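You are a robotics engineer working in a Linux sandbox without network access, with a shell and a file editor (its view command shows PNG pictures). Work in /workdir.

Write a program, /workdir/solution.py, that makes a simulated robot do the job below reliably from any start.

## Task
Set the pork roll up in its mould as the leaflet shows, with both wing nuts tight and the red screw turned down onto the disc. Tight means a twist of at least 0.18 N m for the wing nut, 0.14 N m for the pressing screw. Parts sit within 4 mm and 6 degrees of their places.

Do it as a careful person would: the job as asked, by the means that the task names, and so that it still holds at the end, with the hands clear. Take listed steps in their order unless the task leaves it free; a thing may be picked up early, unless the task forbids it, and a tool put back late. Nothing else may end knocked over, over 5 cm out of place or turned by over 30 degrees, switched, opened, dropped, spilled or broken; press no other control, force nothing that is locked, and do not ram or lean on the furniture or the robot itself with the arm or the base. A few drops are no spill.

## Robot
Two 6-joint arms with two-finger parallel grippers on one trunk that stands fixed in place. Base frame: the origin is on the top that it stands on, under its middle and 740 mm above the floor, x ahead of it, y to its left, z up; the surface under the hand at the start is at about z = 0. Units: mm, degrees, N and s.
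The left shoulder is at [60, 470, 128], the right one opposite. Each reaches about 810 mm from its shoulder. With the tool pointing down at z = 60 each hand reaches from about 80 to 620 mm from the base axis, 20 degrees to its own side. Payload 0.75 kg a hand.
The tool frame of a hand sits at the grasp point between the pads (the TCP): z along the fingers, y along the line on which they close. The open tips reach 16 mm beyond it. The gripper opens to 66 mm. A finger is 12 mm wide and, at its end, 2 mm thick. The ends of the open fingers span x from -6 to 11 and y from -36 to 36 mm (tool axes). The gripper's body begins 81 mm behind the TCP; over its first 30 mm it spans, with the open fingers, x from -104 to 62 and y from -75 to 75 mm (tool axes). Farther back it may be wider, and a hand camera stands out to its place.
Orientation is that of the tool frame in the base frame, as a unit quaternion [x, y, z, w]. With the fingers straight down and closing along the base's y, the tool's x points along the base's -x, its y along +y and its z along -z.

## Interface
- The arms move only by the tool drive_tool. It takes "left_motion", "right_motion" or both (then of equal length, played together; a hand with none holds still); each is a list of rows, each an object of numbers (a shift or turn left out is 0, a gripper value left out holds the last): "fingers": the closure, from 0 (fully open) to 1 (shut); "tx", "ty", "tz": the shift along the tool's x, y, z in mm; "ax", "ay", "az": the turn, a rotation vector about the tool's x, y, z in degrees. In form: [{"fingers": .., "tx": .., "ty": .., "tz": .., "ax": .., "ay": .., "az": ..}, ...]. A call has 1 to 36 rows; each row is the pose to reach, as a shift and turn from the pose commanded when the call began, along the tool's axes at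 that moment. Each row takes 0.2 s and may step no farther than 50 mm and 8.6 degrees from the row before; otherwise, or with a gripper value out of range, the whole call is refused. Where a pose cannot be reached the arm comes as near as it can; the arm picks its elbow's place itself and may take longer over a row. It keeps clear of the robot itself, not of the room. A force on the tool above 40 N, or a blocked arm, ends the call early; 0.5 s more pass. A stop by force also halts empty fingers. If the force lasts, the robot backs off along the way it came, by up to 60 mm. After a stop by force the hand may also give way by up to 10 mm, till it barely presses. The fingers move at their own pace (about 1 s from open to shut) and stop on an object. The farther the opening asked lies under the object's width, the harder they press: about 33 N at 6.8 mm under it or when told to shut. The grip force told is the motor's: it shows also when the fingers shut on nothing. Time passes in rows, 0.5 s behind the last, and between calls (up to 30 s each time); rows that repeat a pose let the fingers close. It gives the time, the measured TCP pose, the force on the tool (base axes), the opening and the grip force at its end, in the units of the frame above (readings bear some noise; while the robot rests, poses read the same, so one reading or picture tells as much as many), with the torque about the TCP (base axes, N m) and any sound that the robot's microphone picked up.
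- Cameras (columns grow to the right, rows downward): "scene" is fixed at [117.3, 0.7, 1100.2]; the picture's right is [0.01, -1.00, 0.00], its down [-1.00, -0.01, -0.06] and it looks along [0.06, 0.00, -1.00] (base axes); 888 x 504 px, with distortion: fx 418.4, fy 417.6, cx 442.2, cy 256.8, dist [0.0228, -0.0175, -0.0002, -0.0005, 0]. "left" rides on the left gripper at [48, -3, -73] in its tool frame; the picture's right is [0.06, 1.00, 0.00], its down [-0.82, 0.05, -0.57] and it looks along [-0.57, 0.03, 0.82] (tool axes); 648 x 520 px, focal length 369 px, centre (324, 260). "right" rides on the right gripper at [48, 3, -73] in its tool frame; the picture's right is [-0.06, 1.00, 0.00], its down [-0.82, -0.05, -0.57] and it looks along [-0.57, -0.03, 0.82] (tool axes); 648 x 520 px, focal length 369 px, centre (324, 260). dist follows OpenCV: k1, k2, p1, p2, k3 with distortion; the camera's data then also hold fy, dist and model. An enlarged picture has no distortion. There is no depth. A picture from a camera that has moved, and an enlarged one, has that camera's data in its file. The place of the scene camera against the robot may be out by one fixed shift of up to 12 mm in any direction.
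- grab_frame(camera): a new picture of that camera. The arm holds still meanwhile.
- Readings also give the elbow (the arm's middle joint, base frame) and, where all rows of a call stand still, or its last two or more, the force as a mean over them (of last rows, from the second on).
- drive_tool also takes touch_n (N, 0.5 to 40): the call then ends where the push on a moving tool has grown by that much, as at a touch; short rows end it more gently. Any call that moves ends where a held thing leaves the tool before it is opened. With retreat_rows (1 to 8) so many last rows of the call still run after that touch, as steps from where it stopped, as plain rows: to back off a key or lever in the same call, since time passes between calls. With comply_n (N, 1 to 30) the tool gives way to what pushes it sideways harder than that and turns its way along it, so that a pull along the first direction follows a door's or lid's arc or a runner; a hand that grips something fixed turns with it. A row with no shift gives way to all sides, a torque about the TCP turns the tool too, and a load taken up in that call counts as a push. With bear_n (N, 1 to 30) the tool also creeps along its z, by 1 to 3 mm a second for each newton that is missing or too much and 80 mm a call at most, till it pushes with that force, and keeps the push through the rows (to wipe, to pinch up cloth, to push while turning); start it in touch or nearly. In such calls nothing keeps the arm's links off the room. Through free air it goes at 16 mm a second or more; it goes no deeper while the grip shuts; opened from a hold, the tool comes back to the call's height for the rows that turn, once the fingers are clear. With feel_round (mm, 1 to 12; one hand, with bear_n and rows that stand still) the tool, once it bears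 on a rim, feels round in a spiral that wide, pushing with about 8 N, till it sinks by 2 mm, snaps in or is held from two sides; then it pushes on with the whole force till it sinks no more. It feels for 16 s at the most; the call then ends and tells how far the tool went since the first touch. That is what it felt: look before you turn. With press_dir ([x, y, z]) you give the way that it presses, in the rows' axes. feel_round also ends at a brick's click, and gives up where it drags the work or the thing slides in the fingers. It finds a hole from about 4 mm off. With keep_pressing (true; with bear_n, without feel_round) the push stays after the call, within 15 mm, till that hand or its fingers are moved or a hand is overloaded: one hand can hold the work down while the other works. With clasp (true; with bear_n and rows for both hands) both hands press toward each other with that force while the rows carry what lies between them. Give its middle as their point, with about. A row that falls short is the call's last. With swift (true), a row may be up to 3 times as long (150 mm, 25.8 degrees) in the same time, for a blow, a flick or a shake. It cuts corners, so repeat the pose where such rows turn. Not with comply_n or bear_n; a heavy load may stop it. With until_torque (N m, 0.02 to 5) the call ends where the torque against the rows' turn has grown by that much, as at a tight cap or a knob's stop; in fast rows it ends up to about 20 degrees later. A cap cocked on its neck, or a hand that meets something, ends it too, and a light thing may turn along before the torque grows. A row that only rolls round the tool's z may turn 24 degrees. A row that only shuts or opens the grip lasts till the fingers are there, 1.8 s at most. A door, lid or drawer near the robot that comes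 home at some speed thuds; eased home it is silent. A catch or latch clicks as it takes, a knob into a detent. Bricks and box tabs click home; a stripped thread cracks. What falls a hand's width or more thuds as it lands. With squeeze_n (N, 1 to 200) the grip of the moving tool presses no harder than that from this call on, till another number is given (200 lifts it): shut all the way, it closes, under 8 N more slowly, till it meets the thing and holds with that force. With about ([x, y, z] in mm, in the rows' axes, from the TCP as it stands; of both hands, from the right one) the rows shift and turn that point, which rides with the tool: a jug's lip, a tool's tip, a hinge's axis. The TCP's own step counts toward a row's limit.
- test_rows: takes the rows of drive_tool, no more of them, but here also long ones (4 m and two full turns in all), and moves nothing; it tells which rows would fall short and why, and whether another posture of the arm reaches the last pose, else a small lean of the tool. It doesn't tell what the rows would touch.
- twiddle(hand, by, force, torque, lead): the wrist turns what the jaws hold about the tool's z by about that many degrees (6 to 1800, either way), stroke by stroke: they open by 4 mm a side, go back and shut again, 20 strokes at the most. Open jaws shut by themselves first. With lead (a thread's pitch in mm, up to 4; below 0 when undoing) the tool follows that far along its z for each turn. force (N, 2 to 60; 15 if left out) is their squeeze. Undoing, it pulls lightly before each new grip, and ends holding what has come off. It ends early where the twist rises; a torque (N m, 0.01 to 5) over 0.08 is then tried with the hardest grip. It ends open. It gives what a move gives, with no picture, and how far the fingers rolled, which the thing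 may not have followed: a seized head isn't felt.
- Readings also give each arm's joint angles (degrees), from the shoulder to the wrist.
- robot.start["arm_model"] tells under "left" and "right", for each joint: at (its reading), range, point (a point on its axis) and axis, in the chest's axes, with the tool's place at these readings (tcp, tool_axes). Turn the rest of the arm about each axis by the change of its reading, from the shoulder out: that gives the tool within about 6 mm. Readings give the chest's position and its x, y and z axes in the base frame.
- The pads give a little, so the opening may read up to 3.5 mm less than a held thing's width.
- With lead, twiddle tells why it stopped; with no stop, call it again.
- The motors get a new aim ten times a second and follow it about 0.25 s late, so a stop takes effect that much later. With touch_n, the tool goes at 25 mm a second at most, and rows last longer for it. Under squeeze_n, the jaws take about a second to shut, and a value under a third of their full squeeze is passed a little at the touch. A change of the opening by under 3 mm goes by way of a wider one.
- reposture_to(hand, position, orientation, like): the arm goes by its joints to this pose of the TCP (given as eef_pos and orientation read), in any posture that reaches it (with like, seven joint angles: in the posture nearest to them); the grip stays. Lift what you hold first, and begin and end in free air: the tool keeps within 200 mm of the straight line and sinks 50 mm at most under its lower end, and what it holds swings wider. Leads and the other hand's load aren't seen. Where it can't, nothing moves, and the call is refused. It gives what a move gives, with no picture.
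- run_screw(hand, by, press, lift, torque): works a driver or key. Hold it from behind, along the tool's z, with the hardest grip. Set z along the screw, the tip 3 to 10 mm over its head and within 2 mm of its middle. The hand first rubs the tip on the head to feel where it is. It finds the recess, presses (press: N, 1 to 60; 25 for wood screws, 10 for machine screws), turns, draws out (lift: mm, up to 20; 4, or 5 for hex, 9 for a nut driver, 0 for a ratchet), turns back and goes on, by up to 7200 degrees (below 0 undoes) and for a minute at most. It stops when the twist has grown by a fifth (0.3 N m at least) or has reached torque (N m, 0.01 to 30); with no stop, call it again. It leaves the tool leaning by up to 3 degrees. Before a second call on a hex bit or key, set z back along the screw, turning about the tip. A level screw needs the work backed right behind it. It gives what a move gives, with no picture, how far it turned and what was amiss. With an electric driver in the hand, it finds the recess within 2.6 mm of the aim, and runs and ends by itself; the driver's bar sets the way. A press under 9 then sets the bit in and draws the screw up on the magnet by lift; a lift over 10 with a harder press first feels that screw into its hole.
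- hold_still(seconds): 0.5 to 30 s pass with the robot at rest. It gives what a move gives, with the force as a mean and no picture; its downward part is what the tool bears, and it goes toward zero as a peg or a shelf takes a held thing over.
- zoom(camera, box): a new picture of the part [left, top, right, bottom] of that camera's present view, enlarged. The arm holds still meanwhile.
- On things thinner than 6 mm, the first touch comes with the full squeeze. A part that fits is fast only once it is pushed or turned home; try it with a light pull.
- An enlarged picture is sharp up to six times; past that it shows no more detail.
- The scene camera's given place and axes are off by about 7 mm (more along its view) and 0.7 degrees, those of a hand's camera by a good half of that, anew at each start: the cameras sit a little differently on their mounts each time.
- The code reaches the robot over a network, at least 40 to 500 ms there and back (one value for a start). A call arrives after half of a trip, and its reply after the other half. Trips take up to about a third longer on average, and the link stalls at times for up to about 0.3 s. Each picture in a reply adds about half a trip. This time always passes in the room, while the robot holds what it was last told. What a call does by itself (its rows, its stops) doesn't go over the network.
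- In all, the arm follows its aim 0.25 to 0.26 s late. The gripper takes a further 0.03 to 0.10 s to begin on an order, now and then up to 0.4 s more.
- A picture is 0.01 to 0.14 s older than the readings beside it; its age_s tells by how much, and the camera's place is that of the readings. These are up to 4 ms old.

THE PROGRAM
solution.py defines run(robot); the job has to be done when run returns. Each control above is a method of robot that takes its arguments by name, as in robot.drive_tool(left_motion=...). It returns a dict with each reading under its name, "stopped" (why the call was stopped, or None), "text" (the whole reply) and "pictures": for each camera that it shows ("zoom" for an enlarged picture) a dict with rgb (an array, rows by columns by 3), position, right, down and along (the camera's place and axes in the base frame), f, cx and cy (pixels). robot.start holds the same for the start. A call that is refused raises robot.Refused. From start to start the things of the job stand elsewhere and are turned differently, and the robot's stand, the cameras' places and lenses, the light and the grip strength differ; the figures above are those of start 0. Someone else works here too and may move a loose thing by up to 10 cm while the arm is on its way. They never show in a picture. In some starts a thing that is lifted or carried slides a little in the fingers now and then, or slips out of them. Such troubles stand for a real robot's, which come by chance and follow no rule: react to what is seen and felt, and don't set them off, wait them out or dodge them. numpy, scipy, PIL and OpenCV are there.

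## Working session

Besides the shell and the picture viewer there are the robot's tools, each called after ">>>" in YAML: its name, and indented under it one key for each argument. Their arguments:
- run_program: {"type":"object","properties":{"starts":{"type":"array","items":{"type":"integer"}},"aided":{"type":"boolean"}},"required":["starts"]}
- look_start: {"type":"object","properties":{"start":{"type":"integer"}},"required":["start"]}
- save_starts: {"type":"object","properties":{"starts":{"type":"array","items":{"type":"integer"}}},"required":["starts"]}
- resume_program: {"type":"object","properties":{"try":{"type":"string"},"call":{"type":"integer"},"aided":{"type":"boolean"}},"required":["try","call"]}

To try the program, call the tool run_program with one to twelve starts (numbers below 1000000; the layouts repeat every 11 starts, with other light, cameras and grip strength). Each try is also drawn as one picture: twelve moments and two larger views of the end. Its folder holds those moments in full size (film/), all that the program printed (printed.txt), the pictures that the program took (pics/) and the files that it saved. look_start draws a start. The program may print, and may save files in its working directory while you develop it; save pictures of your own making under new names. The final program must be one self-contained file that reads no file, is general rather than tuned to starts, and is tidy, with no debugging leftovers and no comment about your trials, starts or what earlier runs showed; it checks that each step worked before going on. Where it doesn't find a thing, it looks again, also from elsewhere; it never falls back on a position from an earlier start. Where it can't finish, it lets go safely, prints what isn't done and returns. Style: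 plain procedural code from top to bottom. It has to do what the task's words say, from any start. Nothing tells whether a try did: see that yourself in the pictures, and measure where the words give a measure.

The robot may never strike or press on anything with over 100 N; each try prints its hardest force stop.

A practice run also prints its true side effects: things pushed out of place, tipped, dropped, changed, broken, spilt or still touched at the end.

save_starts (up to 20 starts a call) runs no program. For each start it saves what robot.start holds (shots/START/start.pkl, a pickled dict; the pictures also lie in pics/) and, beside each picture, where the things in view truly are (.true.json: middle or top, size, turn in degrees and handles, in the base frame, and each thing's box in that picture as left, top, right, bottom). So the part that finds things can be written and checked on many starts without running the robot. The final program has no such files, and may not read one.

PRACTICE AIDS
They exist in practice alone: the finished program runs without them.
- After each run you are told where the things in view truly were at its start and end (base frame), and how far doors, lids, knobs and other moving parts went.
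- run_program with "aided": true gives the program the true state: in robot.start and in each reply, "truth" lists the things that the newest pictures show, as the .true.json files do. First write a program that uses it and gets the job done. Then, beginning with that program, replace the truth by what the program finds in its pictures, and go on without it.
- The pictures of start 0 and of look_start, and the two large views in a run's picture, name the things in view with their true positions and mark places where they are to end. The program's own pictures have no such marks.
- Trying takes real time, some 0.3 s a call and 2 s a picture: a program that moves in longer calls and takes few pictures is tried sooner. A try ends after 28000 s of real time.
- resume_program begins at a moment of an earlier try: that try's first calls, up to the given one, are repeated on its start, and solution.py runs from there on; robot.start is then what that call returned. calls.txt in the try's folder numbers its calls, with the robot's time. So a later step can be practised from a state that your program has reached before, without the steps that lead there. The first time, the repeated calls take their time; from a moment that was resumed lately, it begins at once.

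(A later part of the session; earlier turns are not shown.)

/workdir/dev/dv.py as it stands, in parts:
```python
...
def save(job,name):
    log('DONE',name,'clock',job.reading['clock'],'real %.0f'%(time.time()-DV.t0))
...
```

```bash
cd /workdir; sed -n 1190,1260p solution.py; awk '{print $1,$2,$4}' runs/050_start54023/calls.txt | awk '$2>360 && $2<1000' | grep -v drive_tool | tr '\n' ';' | cut -c1-6000; ls runs/050_start54023/pics | grep png | wc -l; ls runs/050_start54023/pics | grep png | tr '\n' ' ' | cut -c1-6000
```

```text
    result = fit_on_table(view, thing.kind, before, screens)
    if result.share < (0.65 if thing.fallen else 0.85):
        matches = spot(job, view, thing, before[:2, 3] - 140, before[:2, 3] + 140, thing.fallen)
        result = max([result] + [match for match in matches if match.share > result.share + 0.04], key=share_of)
    if result.share < 0.5:
        return None
    set_place(job, thing, turned_like(thing.kind, result.pose, before))
    return norm(corners_of(thing) - corners_of(thing, before), axis=1).max() if thing.fallen == has_fallen(before) else np.inf


def holds(job, hand):
    return -4.5 < opening(job, hand) - how_to_grip(job.held[hand]).width < 2


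def holder(job, thing):
    return next((hand for hand in HANDS if job.held[hand] is thing), None)


def held_pose(job, hand):
    return tool_pose(job, hand) @ job.held[hand].in_hand


SLIDES = [(x, 0, z, 0, pitch, 0) for x, z, pitch in (
    (0, 4, 0), (0, 8, 0), (4, 0, 0), (-4, 0, 0), (4, 4, 0), (-4, 4, 0), (0, 1, 6), (0, 1, -6), (0, 4, 12), (0, 4, -12))]
SWIVELS = [(0, 0, 0, 0, 0, yaw) for yaw in (15, -15, 28, -28)]


def measure_in_hand(job, hand):
    """Measures anew how the held part sits in the fingers, and notes if it has slid too far to be fitted. Gives the view."""
    thing = job.held[hand]
    if not holds(job, hand):
        raise Trouble(f"the {thing.kind} is not in the fingers")
    view, form = look(job, hand), (FALLEN_SHAPES if thing.fallen or thing.kind == "disc" else SHAPES)[thing.kind]
    pose, pivot = view.tool @ thing.in_hand, inv(thing.in_hand) @ shift(3, 0, TIP - 3)
    doubt = [1.5, 1, 1.5, 0.5, 1.5, {"nut": 10, "screw": 1, "crossbar": 1}.get(thing.kind, 0.01)]
    kept = fit([view], form, pose, [0.01] * 6, [], (2,))
    result = fit([view], form, pose, doubt, [], (7, 5, 3, 2), pivot)
    if result.share < 0.8:
        starts = [pose @ pivot @ from_six(slide) @ inv(pivot) for slide in SLIDES + SWIVELS * (thing.kind == "nut")]
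        slid = max((fit([view], form, start, doubt, [], (7, 5, 3, 2), pivot) for start in starts), key=share_of)
        result = slid if slid.share > result.share + 0.08 else result
    if result.share > max(0.55, kept.share + 0.05):
        thing.in_hand = inv(view.tool) @ result.pose
    thing.askew = result.share < 0.35 or tilt(grip_pose(GRIPS[thing.kind]) @ thing.in_hand) > {"nut": 10, "screw": 70}.get(thing.kind, 40)
    return view


def touch_table(job, hand, goal):
    """Lowers the fingertips from a pose just over the table till they bear lightly on it."""
    free = job.reading[hand + "_wrist_force"][2]
    for depth in (1.2, 2.1, 3):
        glide(job, hand, shift(z=-depth) @ goal, 2, touching=True)
        if job.reading[hand + "_wrist_force"][2] > max(8, free + 4):
            break


def take(job, hand, thing, grip):
    """Grips a part on the table and lifts it. Tells whether it still was where it was thought to be."""
    how = how_to_grip(thing)
    over = how.top - how.height
    goal = lambda rise: shift(z=rise) @ footing(thing.kind, thing.pose) @ grip
    park(job, OTHER[hand])
    set_fingers(job, hand, how.gap)
    travel(job, hand, goal(over + 35))
    off = measure(job, hand, thing)
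    if off is None and not search(job, thing):
        raise Trouble(f"the {thing.kind} is nowhere to be seen")
    if off is None or off > 15:
        return False
    settle(job, hand, goal(over + 6), 1.5)
    off = measure(job, hand, thing)
177 364.3 grab_frame;189 393.7 grab_frame;197 407.0 grab_frame;204 417.9 grab_frame;209 426.3 grab_frame;215 435.7 grab_frame;220 444.0 grab_frame;225 452.3 grab_frame;231 461.1 grab_frame;236 473.8 grab_frame;241 486.3 grab_frame;250 502.8 grab_frame;257 518.9 grab_frame;264 529.4 hold_still;266 532.9 hold_still;268 536.4 hold_still;270 539.8 hold_still;272 543.3 hold_still;274 546.6 hold_still;275 547.8 hold_still;276 549.0 hold_still;277 550.1 hold_still;278 551.3 hold_still;279 552.5 hold_still;281 555.9 hold_still;282 557.0 hold_still;283 558.3 hold_still;284 559.4 hold_still;285 560.6 hold_still;286 561.8 hold_still;288 565.2 hold_still;289 566.3 hold_still;290 567.5 hold_still;291 568.7 hold_still;292 569.9 hold_still;293 571.1 hold_still;295 574.2 hold_still;296 575.3 hold_still;297 576.5 hold_still;298 577.7 hold_still;299 578.9 hold_still;300 580.1 hold_still;302 583.1 hold_still;303 584.3 hold_still;304 585.5 hold_still;305 586.6 hold_still;306 587.8 hold_still;307 589.0 hold_still;310 596.0 grab_frame;313 601.9 grab_frame;316 615.5 grab_frame;320 631.2 grab_frame;322 635.4 grab_frame;327 642.6 grab_frame;335 659.9 grab_frame;337 664.9 zoom;338 665.2 zoom;339 665.5 zoom;340 668.7 zoom;341 668.9 zoom;342 669.2 zoom;345 687.9 grab_frame;348 707.8 grab_frame;350 711.3 grab_frame;354 717.1 grab_frame;356 719.4 grab_frame;358 729.6 grab_frame;374 764.7 grab_frame;377 769.7 grab_frame;381 775.9 grab_frame;383 778.2 grab_frame;385 787.0 grab_frame;402 822.4 grab_frame;409 833.3 grab_frame;418 847.2 grab_frame;424 856.7 grab_frame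;429 865.2 grab_frame;434 874.1 grab_frame;439 883.4 grab_frame;444 892.3 grab_frame;449 904.7 grab_frame;454 917.1 grab_frame;459 929.4 grab_frame;466 941.5 grab_frame;471 949.7 hold_still;473 953.3 hold_still;475 956.8 hold_still;477 960.3 hold_still;479 963.5 hold_still;481 966.8 hold_still;483 970.0 hold_still;485 973.2 hold_still;487 976.6 hold_still;488 977.7 hold_still;489 978.9 hold_still;490 980.1 hold_still;491 981.4 hold_still;492 982.6 hold_still;494 985.8 hold_still;495 987.0 hold_still;496 988.1 hold_still;497 989.3 hold_still;498 990.5 hold_still;499 991.7 hold_still;501 994.7 hold_still;502 995.9 hold_still;503 997.0 hold_still;504 998.2 hold_still;505 999.4 hold_still;
125
000_left.png 000_right.png 000_scene.png 004_zoom.png 005_zoom.png 006_zoom.png 009_right.png 011_right.png 014_zoom.png 016_zoom.png 019_zoom.png 021_zoom.png 025_left.png 028_left.png 030_zoom.png 033_zoom.png 035_zoom.png 038_zoom.png 041_zoom.png 044_zoom.png 047_zoom.png 049_zoom.png 052_zoom.png 053_zoom.png 054_zoom.png 055_zoom.png 056_zoom.png 057_zoom.png 061_left.png 065_left.png 070_left.png 072_left.png 075_left.png 090_left.png 094_left.png 097_left.png 104_left.png 106_left.png 109_left.png 128_left.png 131_left.png 134_left.png 138_left.png 140_left.png 143_left.png 155_left.png 160_right.png 162_right.png 166_right.png 168_right.png 171_right.png 195_right.png 198_right.png 200_right.png 204_right.png 206_right.png 208_right.png 221_right.png 230_right.png 238_right.png 243_right.png 249_right.png 255_right.png 260_right.png 266_right.png 272_right.png 277_right.png 287_right.png 294_right.png 350_right.png 353_right.png 356_right.png 361_right.png 363_right.png 368_right.png 377_left.png 379_zoom.png 380_zoom.png 381_zoom.png 382_zoom.png 383_zoom.png 384_zoom.png 387_right.png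 391_right.png 393_right.png 397_right.png 399_right.png 401_right.png 418_left.png 421_left.png 425_left.png 428_left.png 430_left.png 448_left.png 455_left.png 464_left.png 470_left.png 475_left.png 481_left.png 486_left.png 491_left.png 496_left.png 502_left.png 507_left.png 514_left.png 559_left.png 562_left.png 567_right.png 570_right.png 575_right.png 577_right.png 580_right.png 601_left.png 606_left.png 613_left.png 620_left.png 633_left.png 639_left.png 647_left.png 654_left.png 661_left.png 669_left.png 676_left.png 689_left.png 692_left.png 
```

```bash
cd /workdir; python3 - <<'E'
from PIL import Image, ImageDraw
d='runs/050_start54023/pics/'
n=['350_right','353_right','356_right','361_right','363_right','368_right','377_left','387_right','391_right','393_right','397_right','401_right']
W,H=432,347
S=Image.new('RGB',(W*4,H*3))
for i,k in enumerate(n):
    im=Image.open(d+k+'.png').convert('RGB').resize((W,H)); ImageDraw.Draw(im).text((5,5),k,fill=(255,255,0))
    S.paste(im,((i%4)*W,(i//4)*H))
S.save('/tmp/nut54023.png')
E
sed -n 308,350p runs/050_start54023/calls.txt
```

```text
308 590.7 s drive_tool
309 595.9 s drive_tool
310 596.0 s grab_frame
311 598.7 s drive_tool
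312 601.7 s drive_tool
313 601.9 s grab_frame
314 609.7 s drive_tool
315 615.3 s drive_tool
316 615.5 s grab_frame
317 620.7 s drive_tool
318 629.1 s drive_tool
319 631.1 s drive_tool
320 631.2 s grab_frame
321 635.2 s drive_tool
322 635.4 s grab_frame
323 636.7 s drive_tool
324 637.8 s drive_tool
325 640.8 s drive_tool
326 642.4 s drive_tool
327 642.6 s grab_frame
328 645.3 s drive_tool
329 646.2 s drive_tool
330 647.6 s drive_tool
331 649.9 s drive_tool
332 655.1 s drive_tool
333 656.2 s drive_tool
334 659.7 s drive_tool
335 659.9 s grab_frame
336 664.8 s drive_tool
337 664.9 s zoom
338 665.2 s zoom
339 665.5 s zoom
340 668.7 s zoom
341 668.9 s zoom
342 669.2 s zoom
343 683.8 s drive_tool
344 687.7 s drive_tool
345 687.9 s grab_frame
346 700.6 s drive_tool
347 707.4 s drive_tool
348 707.8 s grab_frame
349 711.1 s drive_tool
350 711.3 s grab_frame
```

View /tmp/nut54023.png

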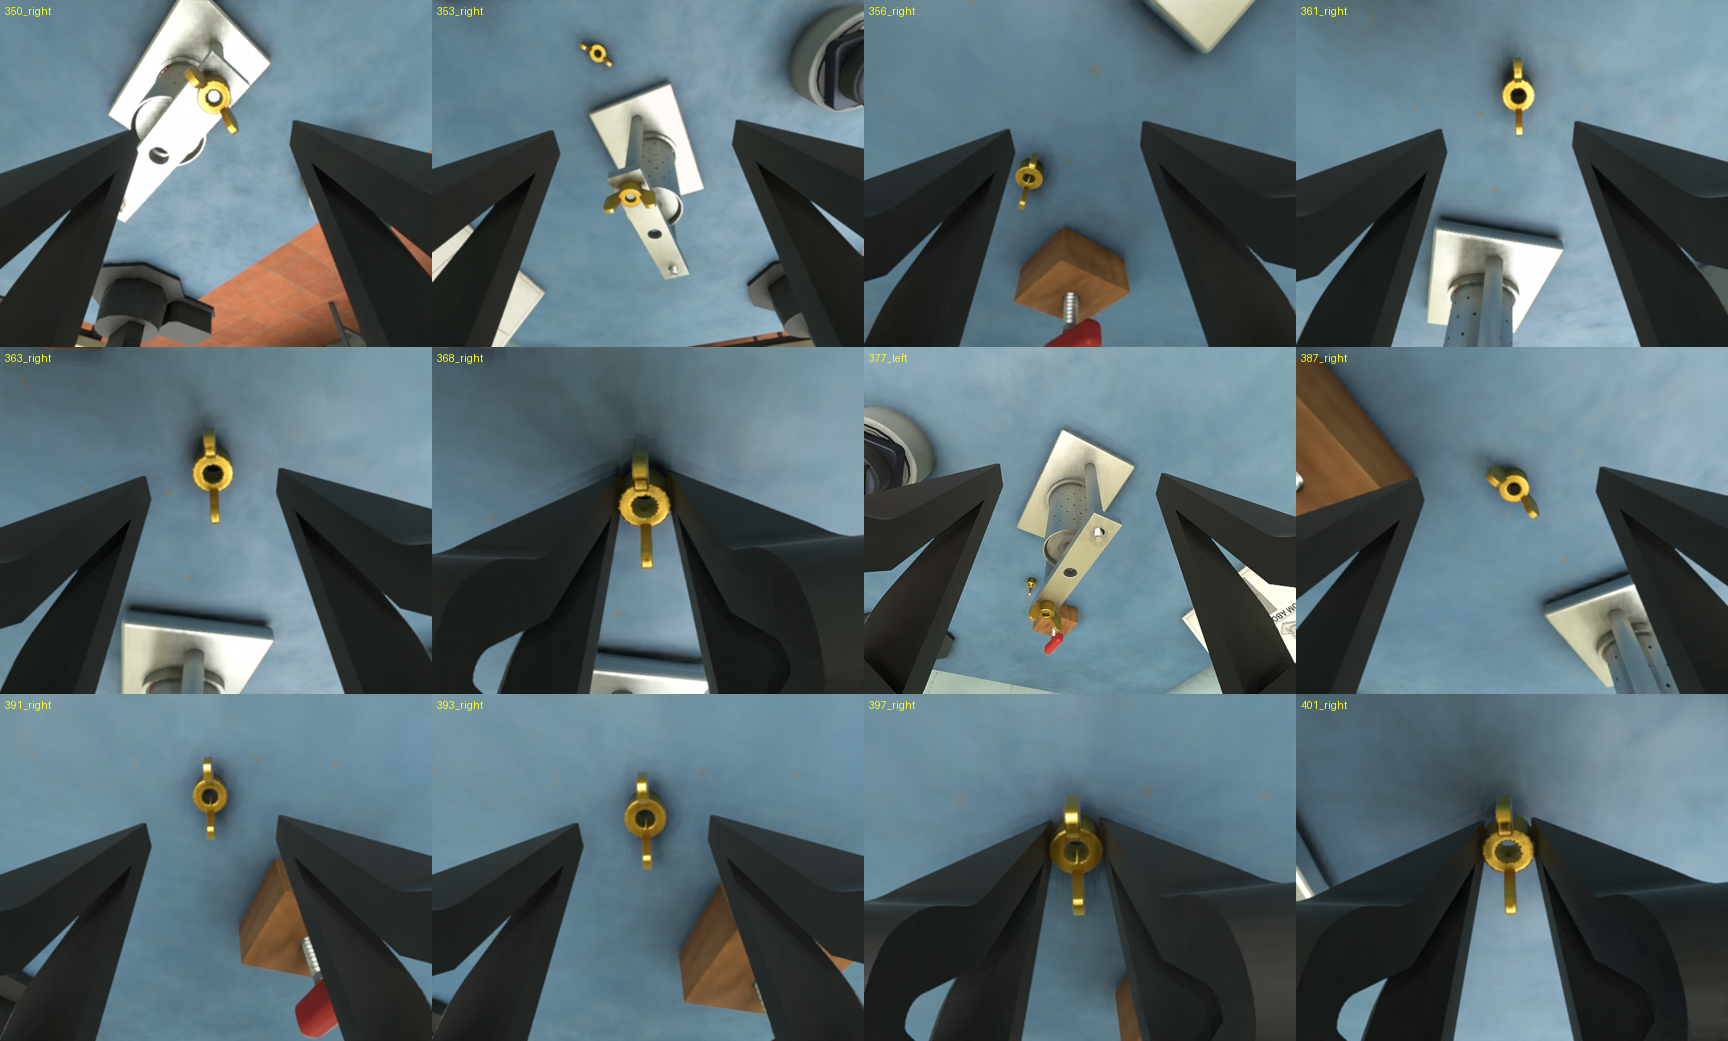

